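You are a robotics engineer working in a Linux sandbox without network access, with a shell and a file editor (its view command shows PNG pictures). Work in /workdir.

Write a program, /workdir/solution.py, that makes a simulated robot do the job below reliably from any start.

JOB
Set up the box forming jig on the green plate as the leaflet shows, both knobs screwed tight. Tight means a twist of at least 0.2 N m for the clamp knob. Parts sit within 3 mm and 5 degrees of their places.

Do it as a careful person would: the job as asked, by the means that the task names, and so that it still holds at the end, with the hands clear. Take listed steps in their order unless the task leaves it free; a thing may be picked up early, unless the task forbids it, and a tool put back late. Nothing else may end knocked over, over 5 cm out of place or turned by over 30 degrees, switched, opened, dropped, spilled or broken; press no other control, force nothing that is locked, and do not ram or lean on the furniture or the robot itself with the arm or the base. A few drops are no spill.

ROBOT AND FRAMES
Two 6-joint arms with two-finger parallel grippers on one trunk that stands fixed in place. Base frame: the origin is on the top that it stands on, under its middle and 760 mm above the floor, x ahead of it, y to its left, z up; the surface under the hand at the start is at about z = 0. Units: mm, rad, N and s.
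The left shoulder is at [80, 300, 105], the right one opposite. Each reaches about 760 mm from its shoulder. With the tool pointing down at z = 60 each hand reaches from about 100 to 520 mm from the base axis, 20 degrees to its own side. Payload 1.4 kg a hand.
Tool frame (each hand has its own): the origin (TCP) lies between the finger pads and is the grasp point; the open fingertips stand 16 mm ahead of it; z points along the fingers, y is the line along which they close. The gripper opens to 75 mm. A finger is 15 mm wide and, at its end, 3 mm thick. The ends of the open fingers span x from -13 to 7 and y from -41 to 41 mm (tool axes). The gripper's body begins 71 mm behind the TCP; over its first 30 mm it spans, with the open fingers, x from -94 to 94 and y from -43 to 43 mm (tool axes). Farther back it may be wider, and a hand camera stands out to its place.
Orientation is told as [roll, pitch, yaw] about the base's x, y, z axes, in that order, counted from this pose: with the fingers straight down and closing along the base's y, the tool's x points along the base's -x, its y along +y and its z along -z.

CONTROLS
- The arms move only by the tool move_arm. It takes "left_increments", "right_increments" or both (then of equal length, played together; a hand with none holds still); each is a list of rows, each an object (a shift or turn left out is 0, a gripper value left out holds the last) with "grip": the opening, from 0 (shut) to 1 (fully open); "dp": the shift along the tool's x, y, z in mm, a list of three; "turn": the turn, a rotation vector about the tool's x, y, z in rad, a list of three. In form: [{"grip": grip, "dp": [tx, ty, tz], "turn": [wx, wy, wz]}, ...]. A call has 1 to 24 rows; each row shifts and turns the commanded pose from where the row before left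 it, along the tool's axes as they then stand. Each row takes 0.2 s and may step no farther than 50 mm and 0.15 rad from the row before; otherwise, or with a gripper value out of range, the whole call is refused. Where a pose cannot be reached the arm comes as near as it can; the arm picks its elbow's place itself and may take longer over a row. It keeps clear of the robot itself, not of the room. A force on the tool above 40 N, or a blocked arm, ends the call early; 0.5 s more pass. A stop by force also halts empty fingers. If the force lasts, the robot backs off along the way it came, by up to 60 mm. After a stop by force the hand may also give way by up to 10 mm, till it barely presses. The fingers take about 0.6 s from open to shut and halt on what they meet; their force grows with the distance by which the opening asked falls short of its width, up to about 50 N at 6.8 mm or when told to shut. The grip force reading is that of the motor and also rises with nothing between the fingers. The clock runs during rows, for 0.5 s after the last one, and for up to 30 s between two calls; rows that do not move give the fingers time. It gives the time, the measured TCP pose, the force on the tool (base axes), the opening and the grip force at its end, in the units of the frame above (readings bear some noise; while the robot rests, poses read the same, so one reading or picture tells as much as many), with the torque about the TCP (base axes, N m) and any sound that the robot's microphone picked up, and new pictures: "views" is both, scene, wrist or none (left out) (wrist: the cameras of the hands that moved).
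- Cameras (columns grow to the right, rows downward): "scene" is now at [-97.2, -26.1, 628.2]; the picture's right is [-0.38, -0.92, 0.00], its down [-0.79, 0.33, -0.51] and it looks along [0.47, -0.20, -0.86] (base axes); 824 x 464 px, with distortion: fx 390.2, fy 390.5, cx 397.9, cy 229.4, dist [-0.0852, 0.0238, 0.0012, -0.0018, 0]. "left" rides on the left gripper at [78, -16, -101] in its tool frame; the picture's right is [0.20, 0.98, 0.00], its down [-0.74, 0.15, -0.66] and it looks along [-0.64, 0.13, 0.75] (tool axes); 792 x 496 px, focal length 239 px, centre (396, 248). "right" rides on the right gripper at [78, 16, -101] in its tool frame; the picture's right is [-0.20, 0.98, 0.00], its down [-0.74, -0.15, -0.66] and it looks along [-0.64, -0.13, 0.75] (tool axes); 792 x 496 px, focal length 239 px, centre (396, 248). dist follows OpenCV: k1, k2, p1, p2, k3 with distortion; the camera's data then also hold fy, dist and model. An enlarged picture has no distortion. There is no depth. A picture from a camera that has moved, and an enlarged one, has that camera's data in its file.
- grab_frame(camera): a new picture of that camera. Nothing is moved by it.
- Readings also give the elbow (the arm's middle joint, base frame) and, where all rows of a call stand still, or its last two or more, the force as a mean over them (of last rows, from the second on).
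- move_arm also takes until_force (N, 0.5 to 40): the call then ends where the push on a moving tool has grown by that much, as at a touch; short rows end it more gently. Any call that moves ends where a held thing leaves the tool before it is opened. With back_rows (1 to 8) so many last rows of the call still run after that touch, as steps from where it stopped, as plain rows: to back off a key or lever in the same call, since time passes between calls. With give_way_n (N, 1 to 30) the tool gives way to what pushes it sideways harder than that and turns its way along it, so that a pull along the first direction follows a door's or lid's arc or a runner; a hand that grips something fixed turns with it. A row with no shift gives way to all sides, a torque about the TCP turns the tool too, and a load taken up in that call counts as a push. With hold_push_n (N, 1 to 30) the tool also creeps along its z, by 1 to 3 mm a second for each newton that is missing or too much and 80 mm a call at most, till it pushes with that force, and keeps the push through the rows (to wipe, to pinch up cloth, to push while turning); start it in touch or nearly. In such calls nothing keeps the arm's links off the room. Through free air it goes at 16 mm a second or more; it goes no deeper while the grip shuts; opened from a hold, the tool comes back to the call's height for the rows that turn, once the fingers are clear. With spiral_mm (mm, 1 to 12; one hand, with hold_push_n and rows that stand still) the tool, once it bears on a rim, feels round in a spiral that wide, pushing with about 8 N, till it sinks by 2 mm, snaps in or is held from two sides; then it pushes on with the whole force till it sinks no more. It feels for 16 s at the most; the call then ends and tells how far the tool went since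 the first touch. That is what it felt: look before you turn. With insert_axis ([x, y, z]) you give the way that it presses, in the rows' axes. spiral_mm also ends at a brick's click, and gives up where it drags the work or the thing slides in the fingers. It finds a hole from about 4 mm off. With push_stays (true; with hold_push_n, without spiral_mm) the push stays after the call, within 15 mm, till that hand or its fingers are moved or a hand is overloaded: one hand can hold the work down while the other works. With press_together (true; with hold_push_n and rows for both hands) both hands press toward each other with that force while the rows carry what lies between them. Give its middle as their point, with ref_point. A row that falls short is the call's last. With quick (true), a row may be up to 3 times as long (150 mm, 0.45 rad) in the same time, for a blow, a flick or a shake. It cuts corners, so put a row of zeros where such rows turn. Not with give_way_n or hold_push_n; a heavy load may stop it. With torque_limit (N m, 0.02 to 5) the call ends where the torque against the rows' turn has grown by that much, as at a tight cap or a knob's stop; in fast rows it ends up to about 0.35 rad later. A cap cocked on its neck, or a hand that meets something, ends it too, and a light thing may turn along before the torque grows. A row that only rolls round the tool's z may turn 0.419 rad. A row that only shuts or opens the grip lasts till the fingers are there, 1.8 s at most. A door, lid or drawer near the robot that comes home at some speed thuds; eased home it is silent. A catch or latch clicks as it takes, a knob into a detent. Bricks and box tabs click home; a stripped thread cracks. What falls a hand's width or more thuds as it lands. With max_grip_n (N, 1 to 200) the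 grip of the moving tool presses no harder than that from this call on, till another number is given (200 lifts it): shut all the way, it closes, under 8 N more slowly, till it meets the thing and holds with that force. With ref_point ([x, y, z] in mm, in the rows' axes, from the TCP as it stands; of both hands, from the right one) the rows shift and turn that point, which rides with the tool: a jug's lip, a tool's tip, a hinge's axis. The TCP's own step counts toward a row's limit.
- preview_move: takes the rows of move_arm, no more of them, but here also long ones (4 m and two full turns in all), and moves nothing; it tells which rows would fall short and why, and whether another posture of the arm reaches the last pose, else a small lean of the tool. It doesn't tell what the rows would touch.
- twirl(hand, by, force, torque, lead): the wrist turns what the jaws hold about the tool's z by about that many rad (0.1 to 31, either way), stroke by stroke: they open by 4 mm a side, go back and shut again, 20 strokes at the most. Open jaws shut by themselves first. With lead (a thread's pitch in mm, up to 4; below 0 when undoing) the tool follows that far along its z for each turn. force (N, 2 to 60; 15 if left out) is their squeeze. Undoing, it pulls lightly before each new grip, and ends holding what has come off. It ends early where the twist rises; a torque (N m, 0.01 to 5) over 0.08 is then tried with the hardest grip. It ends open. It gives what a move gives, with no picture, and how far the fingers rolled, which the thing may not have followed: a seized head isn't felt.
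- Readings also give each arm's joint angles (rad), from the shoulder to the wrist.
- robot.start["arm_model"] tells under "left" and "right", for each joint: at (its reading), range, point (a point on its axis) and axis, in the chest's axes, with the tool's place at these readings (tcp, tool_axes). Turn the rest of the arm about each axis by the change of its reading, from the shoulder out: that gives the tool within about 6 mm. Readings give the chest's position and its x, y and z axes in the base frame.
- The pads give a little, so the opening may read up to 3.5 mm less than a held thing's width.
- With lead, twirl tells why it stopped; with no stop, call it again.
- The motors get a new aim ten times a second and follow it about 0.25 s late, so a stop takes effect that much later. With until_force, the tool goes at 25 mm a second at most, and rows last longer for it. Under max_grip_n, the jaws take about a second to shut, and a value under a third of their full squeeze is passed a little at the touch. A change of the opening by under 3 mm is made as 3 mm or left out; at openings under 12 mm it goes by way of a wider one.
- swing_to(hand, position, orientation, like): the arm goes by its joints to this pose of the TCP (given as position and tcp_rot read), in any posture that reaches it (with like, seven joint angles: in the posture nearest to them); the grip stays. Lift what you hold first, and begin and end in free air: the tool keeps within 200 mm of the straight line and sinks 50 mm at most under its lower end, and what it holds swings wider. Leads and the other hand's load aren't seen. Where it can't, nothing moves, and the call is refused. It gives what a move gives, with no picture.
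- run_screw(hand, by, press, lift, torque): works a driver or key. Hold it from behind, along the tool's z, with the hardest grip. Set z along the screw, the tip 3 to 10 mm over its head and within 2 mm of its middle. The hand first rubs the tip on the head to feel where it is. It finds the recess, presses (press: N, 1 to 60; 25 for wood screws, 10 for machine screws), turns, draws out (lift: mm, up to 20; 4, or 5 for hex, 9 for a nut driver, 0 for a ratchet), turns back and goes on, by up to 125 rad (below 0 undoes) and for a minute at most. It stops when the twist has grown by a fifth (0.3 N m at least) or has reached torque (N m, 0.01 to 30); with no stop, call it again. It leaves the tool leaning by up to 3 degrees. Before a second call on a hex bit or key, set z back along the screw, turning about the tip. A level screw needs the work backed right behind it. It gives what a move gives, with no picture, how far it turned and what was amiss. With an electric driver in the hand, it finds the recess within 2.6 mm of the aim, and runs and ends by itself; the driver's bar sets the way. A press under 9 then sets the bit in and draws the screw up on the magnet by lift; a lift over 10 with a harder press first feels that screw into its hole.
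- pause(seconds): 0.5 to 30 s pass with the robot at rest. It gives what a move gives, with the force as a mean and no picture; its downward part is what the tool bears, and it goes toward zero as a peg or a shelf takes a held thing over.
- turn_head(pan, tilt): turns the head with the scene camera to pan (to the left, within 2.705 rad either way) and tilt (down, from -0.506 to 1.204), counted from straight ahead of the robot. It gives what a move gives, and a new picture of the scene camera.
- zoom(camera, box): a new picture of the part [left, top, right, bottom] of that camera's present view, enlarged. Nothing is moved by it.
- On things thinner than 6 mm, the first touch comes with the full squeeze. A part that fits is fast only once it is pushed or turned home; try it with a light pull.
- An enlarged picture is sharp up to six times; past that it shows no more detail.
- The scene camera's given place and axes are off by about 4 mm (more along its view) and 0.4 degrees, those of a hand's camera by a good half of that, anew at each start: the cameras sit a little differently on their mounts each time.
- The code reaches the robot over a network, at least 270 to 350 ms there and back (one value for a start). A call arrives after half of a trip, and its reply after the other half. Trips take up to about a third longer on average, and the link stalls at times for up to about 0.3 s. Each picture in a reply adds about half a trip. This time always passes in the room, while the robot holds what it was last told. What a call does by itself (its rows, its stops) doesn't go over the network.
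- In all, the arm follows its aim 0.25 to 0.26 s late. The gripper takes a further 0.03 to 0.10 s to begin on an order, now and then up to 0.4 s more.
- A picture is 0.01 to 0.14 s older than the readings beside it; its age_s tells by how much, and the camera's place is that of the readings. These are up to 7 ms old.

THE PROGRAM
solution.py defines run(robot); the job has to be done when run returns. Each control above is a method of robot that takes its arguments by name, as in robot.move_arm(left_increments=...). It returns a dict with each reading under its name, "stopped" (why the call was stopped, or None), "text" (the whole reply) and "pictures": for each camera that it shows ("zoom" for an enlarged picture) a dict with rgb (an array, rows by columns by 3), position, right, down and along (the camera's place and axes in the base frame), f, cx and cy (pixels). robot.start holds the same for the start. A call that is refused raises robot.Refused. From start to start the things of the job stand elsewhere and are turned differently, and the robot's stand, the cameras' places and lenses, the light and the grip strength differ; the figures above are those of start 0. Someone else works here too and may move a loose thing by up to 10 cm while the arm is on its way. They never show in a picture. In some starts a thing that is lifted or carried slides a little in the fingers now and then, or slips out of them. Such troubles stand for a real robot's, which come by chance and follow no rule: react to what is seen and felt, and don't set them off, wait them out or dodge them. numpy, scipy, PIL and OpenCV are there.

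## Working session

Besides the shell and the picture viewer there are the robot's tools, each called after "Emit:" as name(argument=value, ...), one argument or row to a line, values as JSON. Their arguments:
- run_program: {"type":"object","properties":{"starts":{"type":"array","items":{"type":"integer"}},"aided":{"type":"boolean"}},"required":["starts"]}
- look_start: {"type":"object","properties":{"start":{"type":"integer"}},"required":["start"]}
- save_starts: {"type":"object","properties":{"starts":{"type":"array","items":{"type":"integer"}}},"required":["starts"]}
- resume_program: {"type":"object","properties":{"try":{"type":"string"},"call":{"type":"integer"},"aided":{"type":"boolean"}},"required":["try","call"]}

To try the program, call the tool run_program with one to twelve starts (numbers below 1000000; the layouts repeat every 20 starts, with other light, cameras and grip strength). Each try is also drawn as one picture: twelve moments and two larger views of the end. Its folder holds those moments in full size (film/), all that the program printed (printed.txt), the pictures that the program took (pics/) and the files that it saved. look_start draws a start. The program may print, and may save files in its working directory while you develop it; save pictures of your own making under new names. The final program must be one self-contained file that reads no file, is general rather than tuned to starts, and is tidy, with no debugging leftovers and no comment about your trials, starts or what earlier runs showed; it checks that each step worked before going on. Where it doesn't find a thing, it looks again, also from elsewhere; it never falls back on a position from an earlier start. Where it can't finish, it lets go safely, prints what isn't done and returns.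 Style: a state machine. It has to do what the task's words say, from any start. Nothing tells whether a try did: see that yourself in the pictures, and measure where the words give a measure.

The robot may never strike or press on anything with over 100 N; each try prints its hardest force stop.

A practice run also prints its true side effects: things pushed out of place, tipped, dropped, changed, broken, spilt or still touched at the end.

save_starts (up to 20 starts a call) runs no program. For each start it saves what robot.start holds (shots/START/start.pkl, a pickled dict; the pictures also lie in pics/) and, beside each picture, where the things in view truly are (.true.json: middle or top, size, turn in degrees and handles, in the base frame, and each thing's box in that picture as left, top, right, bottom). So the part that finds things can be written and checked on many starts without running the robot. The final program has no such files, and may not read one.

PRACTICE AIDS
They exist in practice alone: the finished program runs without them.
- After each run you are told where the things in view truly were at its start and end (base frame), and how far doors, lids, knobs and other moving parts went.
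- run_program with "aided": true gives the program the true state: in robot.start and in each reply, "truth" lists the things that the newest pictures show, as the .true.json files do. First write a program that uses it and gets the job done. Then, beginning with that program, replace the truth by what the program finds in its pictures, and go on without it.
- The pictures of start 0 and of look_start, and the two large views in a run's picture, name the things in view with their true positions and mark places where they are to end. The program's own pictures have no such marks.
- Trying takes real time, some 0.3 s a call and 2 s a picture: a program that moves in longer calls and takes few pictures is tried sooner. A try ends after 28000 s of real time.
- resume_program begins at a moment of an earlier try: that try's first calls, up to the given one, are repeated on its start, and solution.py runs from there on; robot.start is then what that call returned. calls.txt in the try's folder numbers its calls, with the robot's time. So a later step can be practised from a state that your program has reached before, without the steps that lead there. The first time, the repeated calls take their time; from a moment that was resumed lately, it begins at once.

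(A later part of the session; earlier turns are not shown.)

```bash
cd /workdir; ls; ls src dev runs; wc -l src/* dev/*.py; cat build.sh
```

```text
build.sh
dev
out
pics
runs
shots
solution.py
src
start0
dev:
base.py
cams.pkl
col.py
dev.py
e1.py
e2.py
e3.py
e4.py
e5.py
exp1.py
exp2.py
exp3.py
exp4.py
exp5.py
explib.py
f1.py
f2.py
geo.py
k1.py
k2.py
logw.py
m.py
mont.py
old_arm.py
par5.pkl
t1.py
t2.py
t3.py
t4.py
t5.py
t6.py
t7.py
util.py

runs:
002_start0
003_start12
004_start1
004_start4
004_start5
005_start23
005_start28
006_start20
006_start24
006_start30
006_start33
006_start37
007_start1
008_start1
009_start1
010_start1
011_start1
012_start1
013_start1
014_start1
015_start1
016_start1

src:
a_geom.py
b_shapes.py
c_fit.py
d_arm.py
e_motion.py
f_find.py
g_plan.py
h_bench.py
i_job.py
   116 src/a_geom.py
   271 src/b_shapes.py
   314 src/c_fit.py
   112 src/d_arm.py
   169 src/e_motion.py
   156 src/f_find.py
   112 src/g_plan.py
   229 src/h_bench.py
   334 src/i_job.py
    35 dev/base.py
    29 dev/col.py
    90 dev/dev.py
    34 dev/e1.py
    49 dev/e2.py
     7 dev/e3.py
     8 dev/e4.py
    21 dev/e5.py
    59 dev/exp1.py
    43 dev/exp2.py
    30 dev/exp3.py
    18 dev/exp4.py
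    59 dev/exp5.py
    25 dev/explib.py
    34 dev/f1.py
     7 dev/f2.py
    42 dev/geo.py
    34 dev/k1.py
     5 dev/k2.py
    16 dev/logw.py
     8 dev/m.py
    12 dev/mont.py
    69 dev/old_arm.py
    24 dev/t1.py
     8 dev/t2.py
    27 dev/t3.py
     4 dev/t4.py
    49 dev/t5.py
    15 dev/t6.py
    24 dev/t7.py
    39 dev/util.py
  2737 total
#!/bin/bash
# build.sh [run call [experiment]]   |   build.sh final
cd /workdir
if [ "$1" = final ]; then cat src/[a-z]_*.py > solution.py; exit; fi
{ cat src/[a-z]_*.py dev/dev.py
  if [ -n "$2" ]; then echo "RESUME = ('$1', $2)"; else echo "RESUME = None"; fi
  if [ -n "$3" ]; then echo "EXPERIMENT = True"; cat dev/$3.py; else echo "EXPERIMENT = False"; fi
} > solution.py
```

```bash
cd /workdir; cat src/a_*.py src/b_*.py src/c_*.py
```

```text
"""Sets up the box forming jig: corner blocks, side fences, clamp knobs, former block, creasing stick.

Every part is found by fitting its model to the pictures. The hand cameras tell where a hand truly is
and how it holds a part. A state machine takes the parts in the leaflet's order and checks each step.
Units are mm, rad, N and s; a pose is a 4 x 4 matrix.
"""
import itertools
import math

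import cv2
import numpy as np
from scipy.linalg import block_diag
from scipy.spatial import ConvexHull
from scipy.spatial.transform import Rotation

DEG = math.pi / 180
DOWN = np.diag([-1.0, 1.0, -1.0])
UP = np.array([0.0, 0.0, 1.0])
HANDS = ('left', 'right')


# ---------------------------------------------------------------- poses

def rotation(vector):
    return cv2.Rodrigues(np.asarray(vector, float))[0]


def rotation_vector(matrix):
    return Rotation.from_matrix(matrix).as_rotvec()


def upright(matrix):
    """The rotation nearest to a matrix of rounded numbers."""
    left, _, right = np.linalg.svd(np.asarray(matrix, float))
    return left @ right


def pose(matrix=None, place=(0, 0, 0)):
    result = np.eye(4)
    if matrix is not None:
        result[:3, :3] = matrix
    result[:3, 3] = place
    return result


def flat(x, y, z=0.0, yaw=0.0):
    return pose(rotation([0, 0, yaw]), [x, y, z])


def hand_down(x, y, z, yaw=0.0):
    return flat(x, y, z, yaw) @ pose(DOWN)


def inverse(frame):
    return pose(frame[:3, :3].T, -frame[:3, :3].T @ frame[:3, 3])


def carry(frame, points):
    return np.asarray(points, float) @ frame[:3, :3].T + frame[:3, 3]


def nudged(frame, twist):
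    """The pose shifted by twist[:3] and turned about its own origin by twist[3:], in the outer axes."""
    return pose(rotation(twist[3:]) @ frame[:3, :3], frame[:3, 3] + twist[:3])


def raised(frame, height):
    return pose(frame[:3, :3], frame[:3, 3] + UP * height)


def swivelled(frame, angle):
    return nudged(frame, np.array([0, 0, 0, 0, 0, angle]))


def difference(frame, origin):
    """The twist that nudges origin to frame."""
    return np.concatenate([frame[:3, 3] - origin[:3, 3], rotation_vector(frame[:3, :3] @ origin[:3, :3].T)])


def between(start, end, share):
    return nudged(start, difference(end, start) * share)


def yaw_of(frame):
    return math.atan2(frame[1, 0], frame[0, 0])


def tilt_of(frame):
    return math.acos(np.clip(frame[2, 2], -1, 1))


def wrap(angle, period=2 * math.pi):
    return (angle + period / 2) % period - period / 2


def length(vector):
    return float(np.linalg.norm(vector))


def unit(vectors):
    vectors = np.asarray(vectors, float)
    return vectors / np.maximum(np.linalg.norm(vectors, axis=-1, keepdims=True), 1e-9)


def spread(xy, z, tilt, yaw):
    """Covariance of a twist from deviations in mm and degrees."""
    return np.diag(np.array([xy, xy, z, tilt * DEG, tilt * DEG, yaw * DEG]) ** 2)


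def levered(doubt, lever):
    """The covariance of the same twist, told for a point at the end of this lever."""
    mapping = np.eye(6)
    mapping[:3, 3:] = np.cross(lever, np.eye(3))
    return mapping @ doubt @ mapping.T


# ---------------------------------------------------------------- models of the things

# Ranges of hue (degrees), saturation and the logarithm of brightness.
COLOURS = {'green': ((115, 170), (0.15, 0.6), (3.3, 5.4)), 'orange': ((10, 28), (0.3, 0.9), (3.2, 5.6)),
           'bright': ((-180, 540), (0, 0.13), (4.7, 5.6)), 'dark': ((-180, 540), (0, 0.17), (0, 4.5)),
           'blue': ((190, 222), (0.15, 0.55), (4.7, 5.6)), 'red': ((-9, 9), (0.4, 1), (3.7, 5.6)),
           'yellow': ((35, 56), (0.5, 1), (3.5, 5.6)), 'hole': ((-180, 540), (0, 1), (0, 4.2))}


def lattice(x, y, z):
    return np.stack(np.meshgrid(x, y, z), -1).reshape(-1, 3).astype(float)


def circle(radius, z, count):
    turns = np.arange(count) * 2 * math.pi / count
    return np.column_stack([radius * np.cos(turns), radius * np.sin(turns), np.full(count, z)])


class Shape:
    """Convex solids, which hide what lies behind them, and the lines and spots of colour that a camera can see."""

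    def __init__(self):
        self.solids, self.corners, self.lathes = [], np.zeros((0, 3)), []
        self.lines, self.spots = np.zeros((0, 14)), np.zeros((0, 7))

    def solid(self, points):
        points = np.asarray(points, float)
        middle = points.mean(0)
        planes = np.unique(ConvexHull(points).equations.round(5), axis=0)
        self.solids.append((planes, middle, np.linalg.norm(points - middle, axis=1).max(), points))
        self.corners = np.concatenate([self.corners, points])

    def box(self, x, y, z):
        self.solid([(a, b, c) for a in x for b in y for c in z])

    def post(self, x, y, radius, z):
        self.solid(np.concatenate([circle(radius, height, 12) + [x, y, 0] for height in z]))

    def add(self, points, directions, faces, weight, stripe=0.0):
        columns = [points, directions, [stripe, weight], faces[0], faces[1]]
        columns = [np.broadcast_to(column, (len(points), np.shape(column)[-1])) for column in columns]
        self.lines = np.concatenate([self.lines, np.concatenate(columns, 1)])

    def line(self, start, end, faces, weight=1.0, stripe=0.0, pitch=3.0):
        start, end = np.asarray(start, float), np.asarray(end, float)
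        count = max(2, round(length(end - start) / pitch))
        shares = (np.arange(count) + 1.0) / (count + 1)
        self.add(start + shares[:, None] * (end - start), unit(end - start), faces, weight, stripe)

    def ring(self, x, y, z, radius, facing=1, weight=1.0, wall=False, pitch=2.0):
        out = circle(1, 0, max(12, round(2 * math.pi * radius / pitch)))
        self.add([x, y, z] + radius * out, np.cross(UP, out), (UP * facing, out if wall else UP * facing), weight)

    def prism(self, outline, low, high, weights=(1.0, 1.0, 1.0), pitch=3.0):
        """The top, upright and bottom edges of an outline that runs anticlockwise."""
        outline = [np.array([x, y, 0.0]) for x, y in outline]
        sides = [unit(np.cross(b - a, UP)) for a, b in zip(outline, outline[1:] + outline[:1])]
        for i, (a, b) in enumerate(zip(outline, outline[1:] + outline[:1])):
            edges = ((a + UP * high, b + UP * high, UP), (a + UP * low, a + UP * high, sides[i - 1]),
                     (a + UP * low, b + UP * low, -UP))
            for (start, end, other), weight in zip(edges, weights):
                if weight:
                    self.line(start, end, (sides[i], other), weight, pitch=pitch)

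    def lathe(self, x, y, profile, weight=1.0):
        """A turned surface given as (z, radius) pairs; its outline depends on the viewpoint."""
        for (z0, r0), (z1, r1) in zip(profile, profile[1:]):
            count = max(1, round(math.hypot(z1 - z0, r1 - r0) / 2.0))
            for share in (np.arange(count) + 0.5) / count:
                self.lathes.append((x, y, z0 + share * (z1 - z0), r0 + share * (r1 - r0), (r1 - r0) / (z1 - z0), weight))

    def paint(self, colour, points, normals):
        points = np.asarray(points, float)
        columns = [points, np.broadcast_to(normals, points.shape), np.full((len(points), 1), list(COLOURS).index(colour))]
        self.spots = np.concatenate([self.spots, np.concatenate(columns, 1)])

    def paint_round(self, colour, radius, heights):
        points = np.concatenate([circle(radius, z, 10) for z in heights])
        self.paint(colour, points, unit(points * [1, 1, 0]))

    def points(self):
        return np.concatenate([self.corners, self.lines[::3, :3]])

    def colour(self):
        return np.bincount(self.spots[:, 6].astype(int)).argmax()

    def join(self, other, frame, weight=1.0):
        """Adds another shape at this pose, which must be upright if that shape has turned surfaces."""
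        for _, _, _, points in other.solids:
            self.solid(carry(frame, points))
        lines, spots = other.lines.copy(), other.spots.copy()
        for table, vectors in ((lines, (3, 8, 11)), (spots, (3,))):
            table[:, :3] = carry(frame, table[:, :3])
            for i in vectors:
                table[:, i:i + 3] = table[:, i:i + 3] @ frame[:3, :3].T
        lines[:, 7] *= weight
        self.lines, self.spots = np.concatenate([self.lines, lines]), np.concatenate([self.spots, spots])
        self.lathes += [(*carry(frame, row[:3]), row[3], row[4], row[5] * weight) for row in other.lathes]

    def lines_from(self, eye):
        """Rows of point, direction, stripe width and weight of the lines that face the eye."""
        toward = unit(eye - self.lines[:, :3])
        facing = np.maximum((toward * self.lines[:, 8:11]).sum(1), (toward * self.lines[:, 11:14]).sum(1))
        result = [self.lines[facing > 0.08, :8]]
        if self.lathes:
            x, y, z, radius, slope, weight = np.array(self.lathes).T
            cosine = (radius + slope * (eye[2] - z)) / np.maximum(np.hypot(eye[0] - x, eye[1] - y), 1e-6)
            for side in (-1, 1):
                turn = np.arctan2(eye[1] - y, eye[0] - x) + side * np.arccos(np.clip(cosine, -1, 1))
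                out = np.stack([np.cos(turn), np.sin(turn), 0 * turn], 1)
                points = np.stack([x, y, z], 1) + radius[:, None] * out
                way = unit(np.cross(out - slope[:, None] * UP, eye - points))
                result.append(np.column_stack([points, way, 0 * z, weight])[np.abs(cosine) < 0.97])
        return np.concatenate(result)


def rectangle(x, y):
    return [(-x, -y), (x, -y), (x, y), (-x, y)]


BOARD_TOP, PLATE_TOP, BLOCK_TOP, FENCE_TOP = 8.0, 8.0, 30.0, 24.0
PINS = [(a * x, b * y) for x, y in ((75, 65), (100, 40), (40, 71)) for a in (-1, 1) for b in (-1, 1)]
STUDS = [(0, -71), (0, 71)]
SOCKET = (123.6, 0)
PIN_TOP, STUD_TOP, SOCKET_TOP = 22.6, 38.5, 32.6


def plate_shape():
    shape = Shape()
    shape.box((-137, 137), (-90, 90), (0, PLATE_TOP - 0.5))
    shape.prism(rectangle(136.8, 89.7), 0, PLATE_TOP - 0.7, (0.5, 0, 0), pitch=6)
    marks = [(x, y, PLATE_TOP) for x, y in rectangle(88.7, 53.7)]
    for start, end in zip(marks, marks[1:] + marks[:1]):
        shape.line(start, end, (UP, UP), 1.5, stripe=1.5)
    shape.post(*SOCKET, 12, (PLATE_TOP, SOCKET_TOP - 0.3))
    shape.ring(*SOCKET, SOCKET_TOP, 12.05, wall=True)
    shape.ring(*SOCKET, SOCKET_TOP, 8.6)
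    for places, top in ((PINS, PIN_TOP), (STUDS, STUD_TOP)):
        for x, y in places:
            shape.ring(x, y, top, 1.95)
            shape.lathe(x, y, [(PLATE_TOP + 2, 2.85), (top - 5, 2.85)], 0.5)
            shape.post(x, y, 2.6, (PLATE_TOP, top - 0.5))
    shape.paint('green', lattice([-130, -115, 115, 130], [-82, -55, -28, 28, 55, 82], [PLATE_TOP]), UP)
    shape.paint('green', lattice([-60, 0, 60], [-30, 30], [PLATE_TOP]), UP)
    shape.paint('yellow', circle(10.3, SOCKET_TOP, 10) + [*SOCKET, 0], UP)
    return shape


def block_shape():
    shape = Shape()
    shape.box((-21.7, 21.7), (4.3, 21.7), (0, BLOCK_TOP - 0.3))
    shape.box((4.3, 21.7), (-21.7, 21.7), (0, BLOCK_TOP - 0.3))
    outer, inner = 21.76, 4.2
    outline = [(outer, -outer), (outer, outer), (-outer, outer), (-outer, inner), (inner, inner), (inner, -outer)]
    shape.prism(outline, 0, BLOCK_TOP, (1, 0.7, 0.5), pitch=2.5)
    for x, y in ((-12, 13), (13, -12)):
        shape.ring(x, y, BLOCK_TOP, 3.75)
        shape.ring(x, y, 0, 3.75, -1)
    for swap in ([0, 1, 2], [1, 0, 2]):
        for z, facing in ((0, -1), (BLOCK_TOP, 1)):
            shape.paint('orange', lattice([-19, -4, 6, 18], [7, 19], [z])[:, swap], UP * facing)
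            shape.paint('hole', np.array([[-12, 13, z]] * 2)[:, swap], UP * facing)
        for points, normal in ((lattice([-18, 0, 18], [22], [5, 25]), [0, 1, 0]),
                               (lattice([-18, -4], [4], [5, 25]), [0, -1, 0]), (lattice([-22], [13], [5, 25]), [-1, 0, 0])):
            shape.paint('orange', points[:, swap], np.array(normal)[swap])
    return shape


def fence_shape():
    shape = Shape()
    shape.box((-57.7, 57.7), (-14.7, 14.7), (0, FENCE_TOP - 0.3))
    shape.prism(rectangle(57.9, 14.82), 0, FENCE_TOP - 0.2, (1, 0.5, 0.3))
    for x in (-40, 0, 40):
        shape.ring(x, 0, FENCE_TOP, 3.73)
        shape.paint('hole', [(x, 0, FENCE_TOP)] * 3, UP)
    shape.paint('bright', lattice([-53, -30, -10, 10, 30, 53], [-10, 10], [FENCE_TOP]), UP)
    for side in (-1, 1):
        shape.paint('bright', lattice([-50, 0, 50], [15 * side], [12]), [0, side, 0])
    return shape


def knob_shape():
    shape = Shape()
    shape.post(0, 0, 12, (8, 20))
    shape.post(0, 0, 8, (0, 8))
    turns = np.arange(48) * math.pi / 24
    radius = 12.92 - 0.6 * np.cos(8 * turns)
    out = np.stack([np.cos(turns), np.sin(turns), 0 * turns], 1)
    way = unit(np.cross(UP, out) * radius[:, None] + out * (4.8 * np.sin(8 * turns))[:, None])
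    for z, facing, weight in ((20.2, 1, 1.0), (7.5, -1, 0.7)):
        shape.add(out * radius[:, None] + UP * z, way, (UP * facing, np.cross(way, UP)), weight)
    shape.lathe(0, 0, [(0, 8.6), (8, 8.6)])
    shape.ring(0, 0, 0, 8.6, -1, wall=True)
    shape.paint('dark', np.concatenate([circle(10.5, 20.2, 10), circle(5, 20.2, 4)]), UP)
    shape.paint('dark', np.concatenate([circle(11, 7.5, 8), circle(6, 0, 6)]), -UP)
    shape.paint_round('dark', 12.5, [14])
    shape.paint_round('dark', 8.6, [2])
    return shape


def former_shape():
    shape = Shape()
    shape.box((-88.5, 88.5), (-53.5, 53.5), (0, 18.8))
    shape.prism(rectangle(88.7, 53.6), 0, 19.2, (1, 0.5, 0.5), pitch=4)
    shape.box((-37, 37), (-9.4, 9.4), (19, 49))
    shape.prism(rectangle(37.4, 9.7), 19.5, 49.4, (0.6, 0.3, 0.6), pitch=4)
    shape.paint('blue', lattice([-82, -60, 60, 82], [-47, -16, 16, 47], [19]), UP)
    shape.paint('red', lattice(np.linspace(-32, 32, 5), [-4, 4], [50]), UP)
    return shape


def stick_shape():
    shape = Shape()
    shape.post(0, 0, 7, (2, 76))
    shape.post(0, 0, 9.3, (76, 98))
    shape.lathe(0, 0, [(6, 7.75), (70, 7.75), (74, 9.1), (77, 10.1), (94, 10.3), (97, 10), (99.5, 7.9), (101, 5.9),
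                       (103.3, 0.1)])
    shape.paint_round('yellow', 5.5, [10, 28, 40, 52, 64])
    shape.paint_round('yellow', 8, [80, 97])
    return shape


def leaflet_shape():
    """A sheet that leans back, away from its lower edge."""
    sheet = Shape()
    sheet.prism(rectangle(150, 212), -1, 0, (1, 0, 0), pitch=8)
    sheet.paint('bright', lattice([-135, -10, 100], np.linspace(-195, 195, 7), [0]), UP)
    shape, leaning = Shape(), pose(rotation([0, -56 * DEG, 0])) @ flat(150, 0)
    shape.join(sheet, leaning)
    shape.solid(np.concatenate([carry(leaning, lattice([-150, 150], [-212, 212], [-0.5])), lattice([190], [-212, 212], [0])]))
    return shape


SHAPES = {'plate': plate_shape(), 'block': block_shape(), 'fence': fence_shape(), 'knob': knob_shape(),
          'former': former_shape(), 'stick': stick_shape(), 'leaflet': leaflet_shape()}


def stand_shape(feet):
    """The head's pole and the feet of the arms."""
    shape = Shape()
    shape.post(0, 0, 55, (0, 25))
    shape.post(0, 0, 30, (0, 400))
< truncated lines 359-417 >
....smooth if image is None else image
        rows = pixels.reshape(len(pixels), -1, 2).astype(np.float32)
        values = cv2.remap(image, rows, None, cv2.INTER_LINEAR, borderMode=cv2.BORDER_REPLICATE)
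        return values.reshape(pixels.shape[:-1] + image.shape[2:])

    def colours(self):
        """For each of COLOURS, how well each pixel of the picture at half its size matches it."""
        if self.hues is None:
            hue, saturation, value = cv2.split(cv2.cvtColor(self.smooth[::2, ::2] + 20, cv2.COLOR_RGB2HSV))
            values = (np.where(hue > 340, hue - 360, hue), saturation, np.log(value - 17))
            self.hues = np.array([np.prod([np.clip(1 + np.minimum(value - low, high - value) / soft, 0, 1)
                                           for value, (low, high), soft in zip(values, ranges, (7, 0.12, 0.3))], 0)
                                  for ranges in COLOURS.values()])
        return self.hues

    def edge_distances(self, shrink):
        """Distance to the nearest edge of each of eight directions, in the picture shrunk by this factor."""
        if shrink not in self.distances:
            image = self.smooth
            if shrink > 1:
                image = cv2.GaussianBlur(image, (0, 0), 0.6 * shrink)[::shrink, ::shrink]
            level = cv2.GaussianBlur(image.mean(2), (0, 0), 3)[..., None] + 25
            gx, gy = (cv2.Sobel(image, cv2.CV_32F, 1 - i, i) / level for i in (0, 1))
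            xx, xy, yy = ((a * b).sum(2) for a, b in ((gx, gx), (gx, gy), (gy, gy)))
            angle = 0.5 * np.arctan2(2 * xy, xx - yy)
            power = np.sqrt(xx + yy) * 1000
            steps = [np.clip(power * trig(angle), -3e4, 3e4).astype(np.int16) for trig in (np.cos, np.sin)]
            edges = cv2.Canny(steps[0], steps[1], 260, 480, L2gradient=True) > 0
            self.distances[shrink] = np.stack([
                cv2.distanceTransform((~edges | (np.abs(wrap(angle - i * math.pi / 8, math.pi)) > 0.33))
                                      .astype(np.uint8), cv2.DIST_L2, 3) for i in range(8)])
        return self.distances[shrink]


def mosaic(overview, closeups):
    """One large picture from a camera's whole view and enlarged parts of it."""
    whole = Picture(overview)
    scale = closeups[0]['f'] / whole.f
    size = tuple(int(pixels * scale) for pixels in whole.size)
    centre, canvas = whole.centre * scale, np.zeros(size[::-1] + (3,), np.uint8)
    for part in [whole] + [Picture(closeup) for closeup in closeups]:
        ratio = closeups[0]['f'] / part.f
        mapping = np.column_stack([np.eye(2) * ratio, centre - part.centre * ratio])
        cv2.warpAffine(part.rgb, mapping, size, canvas, cv2.INTER_LINEAR, cv2.BORDER_TRANSPARENT)
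    return Picture({**closeups[0], 'rgb': canvas, 'cx': centre[0] + 0.5, 'cy': centre[1] + 0.5})


class Body:
    """A shape at a pose. A camera is a body without a shape."""

    def __init__(self, shape, frame):
        self.shape, self.pose = shape, frame


def hidden(eye, points, bodies):
    """Which of the points lie behind one of the bodies, seen from the eye."""
    result = np.zeros(len(points), bool)
    ends = points + unit(eye - points) * 1.2
    for body in bodies:
        back = inverse(body.pose)
        start = carry(back, eye)
        ways = carry(back, ends) - start
        for planes, middle, radius, _ in body.shape.solids:
            share = np.clip(ways @ (middle - start) / (ways * ways).sum(1), 0, 1)
            near = np.flatnonzero(np.linalg.norm(start + ways * share[:, None] - middle, axis=1) < radius)
            if len(near):
                rate = ways[near] @ planes[:, :3].T
                rate[np.abs(rate) < 1e-9] = 1e-9
                cut = -(planes[:, :3] @ start + planes[:, 3]) / rate
                enter = np.where(rate < 0, cut, 0).max(1)
                leave = np.where(rate > 0, cut, 1).min(1)
                result[near] |= enter < leave
    return result


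class Sight:
    """The lines of one body that one picture should show, and the edges found near them."""

    def __init__(self, picture, camera, body, blockers):
        self.picture, self.camera, self.body = picture, camera, body
        eye = camera.pose[:3, 3]
        lines = body.shape.lines_from(carry(inverse(body.pose), eye))
        world = carry(body.pose, lines[:, :3])
        local = carry(inverse(camera.pose), world)
        lines = lines[(local[:, 2] > 25) & picture.contains(picture.project(local), 4)]
        self.lines = lines[~hidden(eye, carry(body.pose, lines[:, :3]), blockers)]
        self.weight = self.lines[:, 7]
        self.found = self.strength = self.pixels = self.normal = self.scale = self.sure = None

    def locate(self):
        """Pixels of the lines, and their rates of change with the twists of the body and of the camera."""
        world = carry(self.body.pose, self.lines[:, :3])
        axes = self.camera.pose[:3, :3]
        local = (world - self.camera.pose[:3, 3]) @ axes
        depth = np.maximum(local[:, 2], 1.0)
        rate = (axes.T[None, :2] - local[:, :2, None] / depth[:, None, None] * axes[:, 2]) \
            * (self.picture.f / depth)[:, None, None]
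        rates = {}
        for mover, sign in ((self.body, 1), (self.camera, -1)):
            lever = (world - mover.pose[:3, 3])[:, None]
            rates[mover] = sign * np.concatenate([rate, np.cross(lever, rate)], 2)
        return self.picture.project(local), rates

    def aim(self):
        self.pixels, rates = self.locate()
        rate = rates[self.body][:, :, :3]
        along = unit(np.einsum('nij,nj->ni', rate, self.lines[:, 3:6] @ self.body.pose[:3, :3].T))
        self.normal = np.stack([-along[:, 1], along[:, 0]], 1)
        self.scale = np.linalg.norm(np.einsum('ni,nij->nj', self.normal, rate), axis=1)
        return along, rate

    def measure(self, reach):
        """Finds the four strongest edges, or bright stripes, within reach pixels across each line."""
        along, rate = self.aim()
        stripe = self.lines[:, 6] > 0
        across = np.cross(self.lines[:, 3:6], UP) @ self.body.pose[:3, :3].T
        width = np.abs(np.einsum('ni,nij,nj->n', self.normal, rate, across)) * self.lines[:, 6]
        step = np.where(stripe, np.maximum(width / 2.5, 0.7), np.maximum(1.0, reach / 16))
        count = int(min(reach, 16)) + 4
        offsets = np.arange(-count, count + 1)[None] * step[:, None]
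        grid = self.pixels[:, None, None] + offsets[:, :, None, None] * self.normal[:, None, None] \
            + np.array([-1.5, 0, 1.5])[None, None, :, None] * along[:, None, None]
        patch = self.picture.sample(grid)
        profile = patch.mean(2)
        level = profile.mean(2)
        level = (level[:, :-6] + level[:, 6:]) / 2 + 25
        change = np.linalg.norm(profile[:, 4:-2] - profile[:, 2:-4], axis=2) / level
        sideways = np.linalg.norm(patch[:, 3:-3, 2] - patch[:, 3:-3, 0], axis=2) / level * 0.67
        white = profile.min(2)
        ridge = (white[:, 2:-4] + white[:, 3:-3] + white[:, 4:-2]) / 3
        response = np.where(stripe[:, None], (ridge - (white[:, :-6] + white[:, 6:]) / 2) / level, change)
        clean = np.where(stripe[:, None], (ridge - np.maximum(white[:, :-6], white[:, 6:])) / level - 0.04,
                         change - 0.8 * sideways)
        before, middle, after = response[:, :-2], response[:, 1:-1], response[:, 2:]
        power = np.where((middle >= before) & (middle > after), np.maximum(clean[:, 1:-1] - 0.025, 0), 0)
        fine = 0.5 * (before - after) / np.minimum(before - 2 * middle + after, -1e-6)
        place = offsets[:, 4:-4] + np.clip(fine, -0.5, 0.5) * step[:, None]
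        best = np.argsort(-power, axis=1)[:, :4]
        power = np.take_along_axis(power, best, 1)
        self.found = np.take_along_axis(place, best, 1)
        self.strength = power / (power + 0.08)

    def match(self, pixels, tolerance):
        """For each line: how far its edge lies across it, how sure that edge is, and the noise, in pixels."""
        noise = np.hypot(0.5, 0.22 * self.scale)
        gap = self.found - ((pixels - self.pixels) * self.normal).sum(1)[:, None]
        votes = self.strength * np.exp(-0.5 * gap ** 2 / (tolerance ** 2 + noise ** 2)[:, None])
        total = votes.sum(1) + 1e-9
        return (votes * gap).sum(1) / total, total / (total + 0.15), noise


class Fit:
    """Moves bodies and cameras until the models lie on the edges in the pictures.

    doubts gives the covariance of each pose that may move. Blockers only hide things, riders do so from the camera.
    """

    def __init__(self, views, bodies, doubts, blockers=(), riders=()):
        self.views, self.bodies, self.blockers, self.riders = views, list(bodies), list(blockers), riders
        self.free, self.origin = list(doubts), [body.pose for body in doubts]
        self.prior = np.linalg.inv(block_diag(*doubts.values()))
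        self.information, self.sights, self.score = self.prior, [], 0.0

    def sight_all(self):
        self.sights = []
        for picture, camera in self.views:
            riding = [Body(rider.shape, camera.pose @ rider.pose) for rider in self.riders]
            for body in self.bodies:
                sight = Sight(picture, camera, body, self.bodies + self.blockers + riding)
                if len(sight.lines):
                    self.sights.append(sight)

    def jacobian(self, sight):
        pixels, rates = sight.locate()
        blank = np.zeros((len(pixels), 2, 6))
        return pixels, np.concatenate([rates.get(body, blank) for body in self.free], 2)

    def place(self, twists):
        for body, origin, twist in zip(self.free, self.origin, twists.reshape(-1, 6)):
            body.pose = nudged(origin, twist)

    def twists(self):
        return np.concatenate([difference(body.pose, origin) for body, origin in zip(self.free, self.origin)])

    def search(self, keep):
        """Rough search through the whole doubt; gives the best few twists that differ clearly."""
        random = np.random.default_rng(0)
        root = np.linalg.cholesky(np.linalg.inv(self.prior))
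        share = max(1, sum(len(sight.lines) for sight in self.sights) // 260)
        terms = []
        for sight in self.sights:
            sight.aim()
            pixels, rates = self.jacobian(sight)
            heading = np.arctan2(sight.normal[:, 1], sight.normal[:, 0])
            bins = np.round(heading / (math.pi / 8)).astype(int) % 8
            terms.append((sight.picture, pixels[::share], rates[::share] @ root, bins[::share], sight.weight[::share]))
        rates = np.concatenate([term[2] for term in terms])
        metric = np.einsum('nij,nik->jk', rates, rates) / len(rates)
        sizes, modes = np.linalg.eigh(metric)
        sizes = np.sqrt(np.maximum(sizes, 1e-9))
        shrink = int(np.clip(sizes[-1] // 14, 1, 4))

        def merit(samples, blur):
            total = np.zeros(len(samples))
            for picture, pixels, rate, bins, weight in terms:
                maps = picture.edge_distances(shrink)
                moved = (pixels[None] + (samples @ modes.T @ rate.reshape(-1, len(sizes)).T)
                         .reshape(len(samples), -1, 2)) / shrink + 0.5
                column = np.clip(moved[..., 0].astype(int), 0, maps.shape[2] - 1)
                row = np.clip(moved[..., 1].astype(int), 0, maps.shape[1] - 1)
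                total += (1 / (1 + (maps[bins[None], row, column] * (shrink / blur)) ** 2)) @ weight
            return total / sum(term[4].sum() for term in terms) - 0.004 * (samples ** 2).sum(1)

        def leaders(samples, merits, count, apart):
            chosen = []
            for i in np.argsort(-merits)[:400]:
                if all(length((samples[i] - samples[j]) * sizes) > apart for j in chosen):
                    chosen.append(i)
                    if len(chosen) == count:
                        break
            return samples[chosen]

        blur = max(2.0, sizes[-1] / 5)
        samples = random.standard_normal((3000, len(sizes))) * np.where(sizes > blur, 1.3, 0.5)
        best = leaders(samples, merit(samples, blur), 12, 2 * blur)
        for _ in range(5):
            jitter = np.minimum(0.6, 0.8 * blur / sizes)
            samples = best[:, None] + random.standard_normal((len(best), 90, len(sizes))) * jitter
            samples[:, 0] = best
            blur = max(1.5 * shrink, blur * 0.7)
            merits = merit(samples.reshape(-1, len(sizes)), blur).reshape(len(best), -1)
            best = samples[np.arange(len(best)), merits.argmax(1)]
        return leaders(best, merits.max(1), keep, 3 * blur) @ modes.T @ root.T, 2.0 * shrink

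    def refine(self, tolerance):
        for stage in (tolerance, tolerance / 2, tolerance / 5):
            self.sight_all()
            for sight in self.sights:
                sight.measure(3 * stage + 4)
            for narrowing in (1.0, 0.8, 0.6, 0.4):
                self.information, pull = self.prior.copy(), -self.prior @ self.twists()
                self.score = 0.0
                for sight in self.sights:
                    pixels, rates = self.jacobian(sight)
                    gap, sure, noise = sight.match(pixels, stage * narrowing)
                    rows = np.einsum('ni,nij->nj', sight.normal, rates)
                    weight = sight.weight * sure / (noise ** 2 + 0.3 * (stage * narrowing) ** 2) / 4
                    self.information += rows.T @ (rows * weight[:, None])
                    pull += rows.T @ (weight * gap)
                    self.score += (sight.weight * (sure - 0.25)).sum()
                self.place(self.twists() + np.linalg.solve(self.information, pull))
        twists = self.twists()
        self.score -= twists @ self.prior @ twists

    def solve(self, tries=3, tolerance=3.0):
        """With tries, searches first and refines that many candidates; without, refines from where things are."""
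        self.sight_all()
        starts = [self.twists()]
        if tries and self.sights:
            starts, tolerance = self.search(tries)
        results = []
        for start in starts:
            self.place(start)
            self.refine(tolerance)
            results.append((self.score, self.twists(), self.information, self.sights))
        self.score, twists, self.information, self.sights = max(results, key=lambda result: result[0])
        self.place(twists)
        for sight in self.sights:
            sight.sure = sight.match(sight.locate()[0], 0.5)[1]
        return self

    def support(self, body=None):
        """The share of a body's visible lines that lie on an edge, and the count of those lines."""
        found = total = 0.0
        for sight in self.sights:
            if body in (None, sight.body):
                found += (sight.weight * sight.sure).sum()
                total += sight.weight.sum()
        return found / max(total, 1e-9), total

    def covariance(self, body):
        i = 6 * self.free.index(body)
        return np.linalg.inv(self.information)[i:i + 6, i:i + 6]
```

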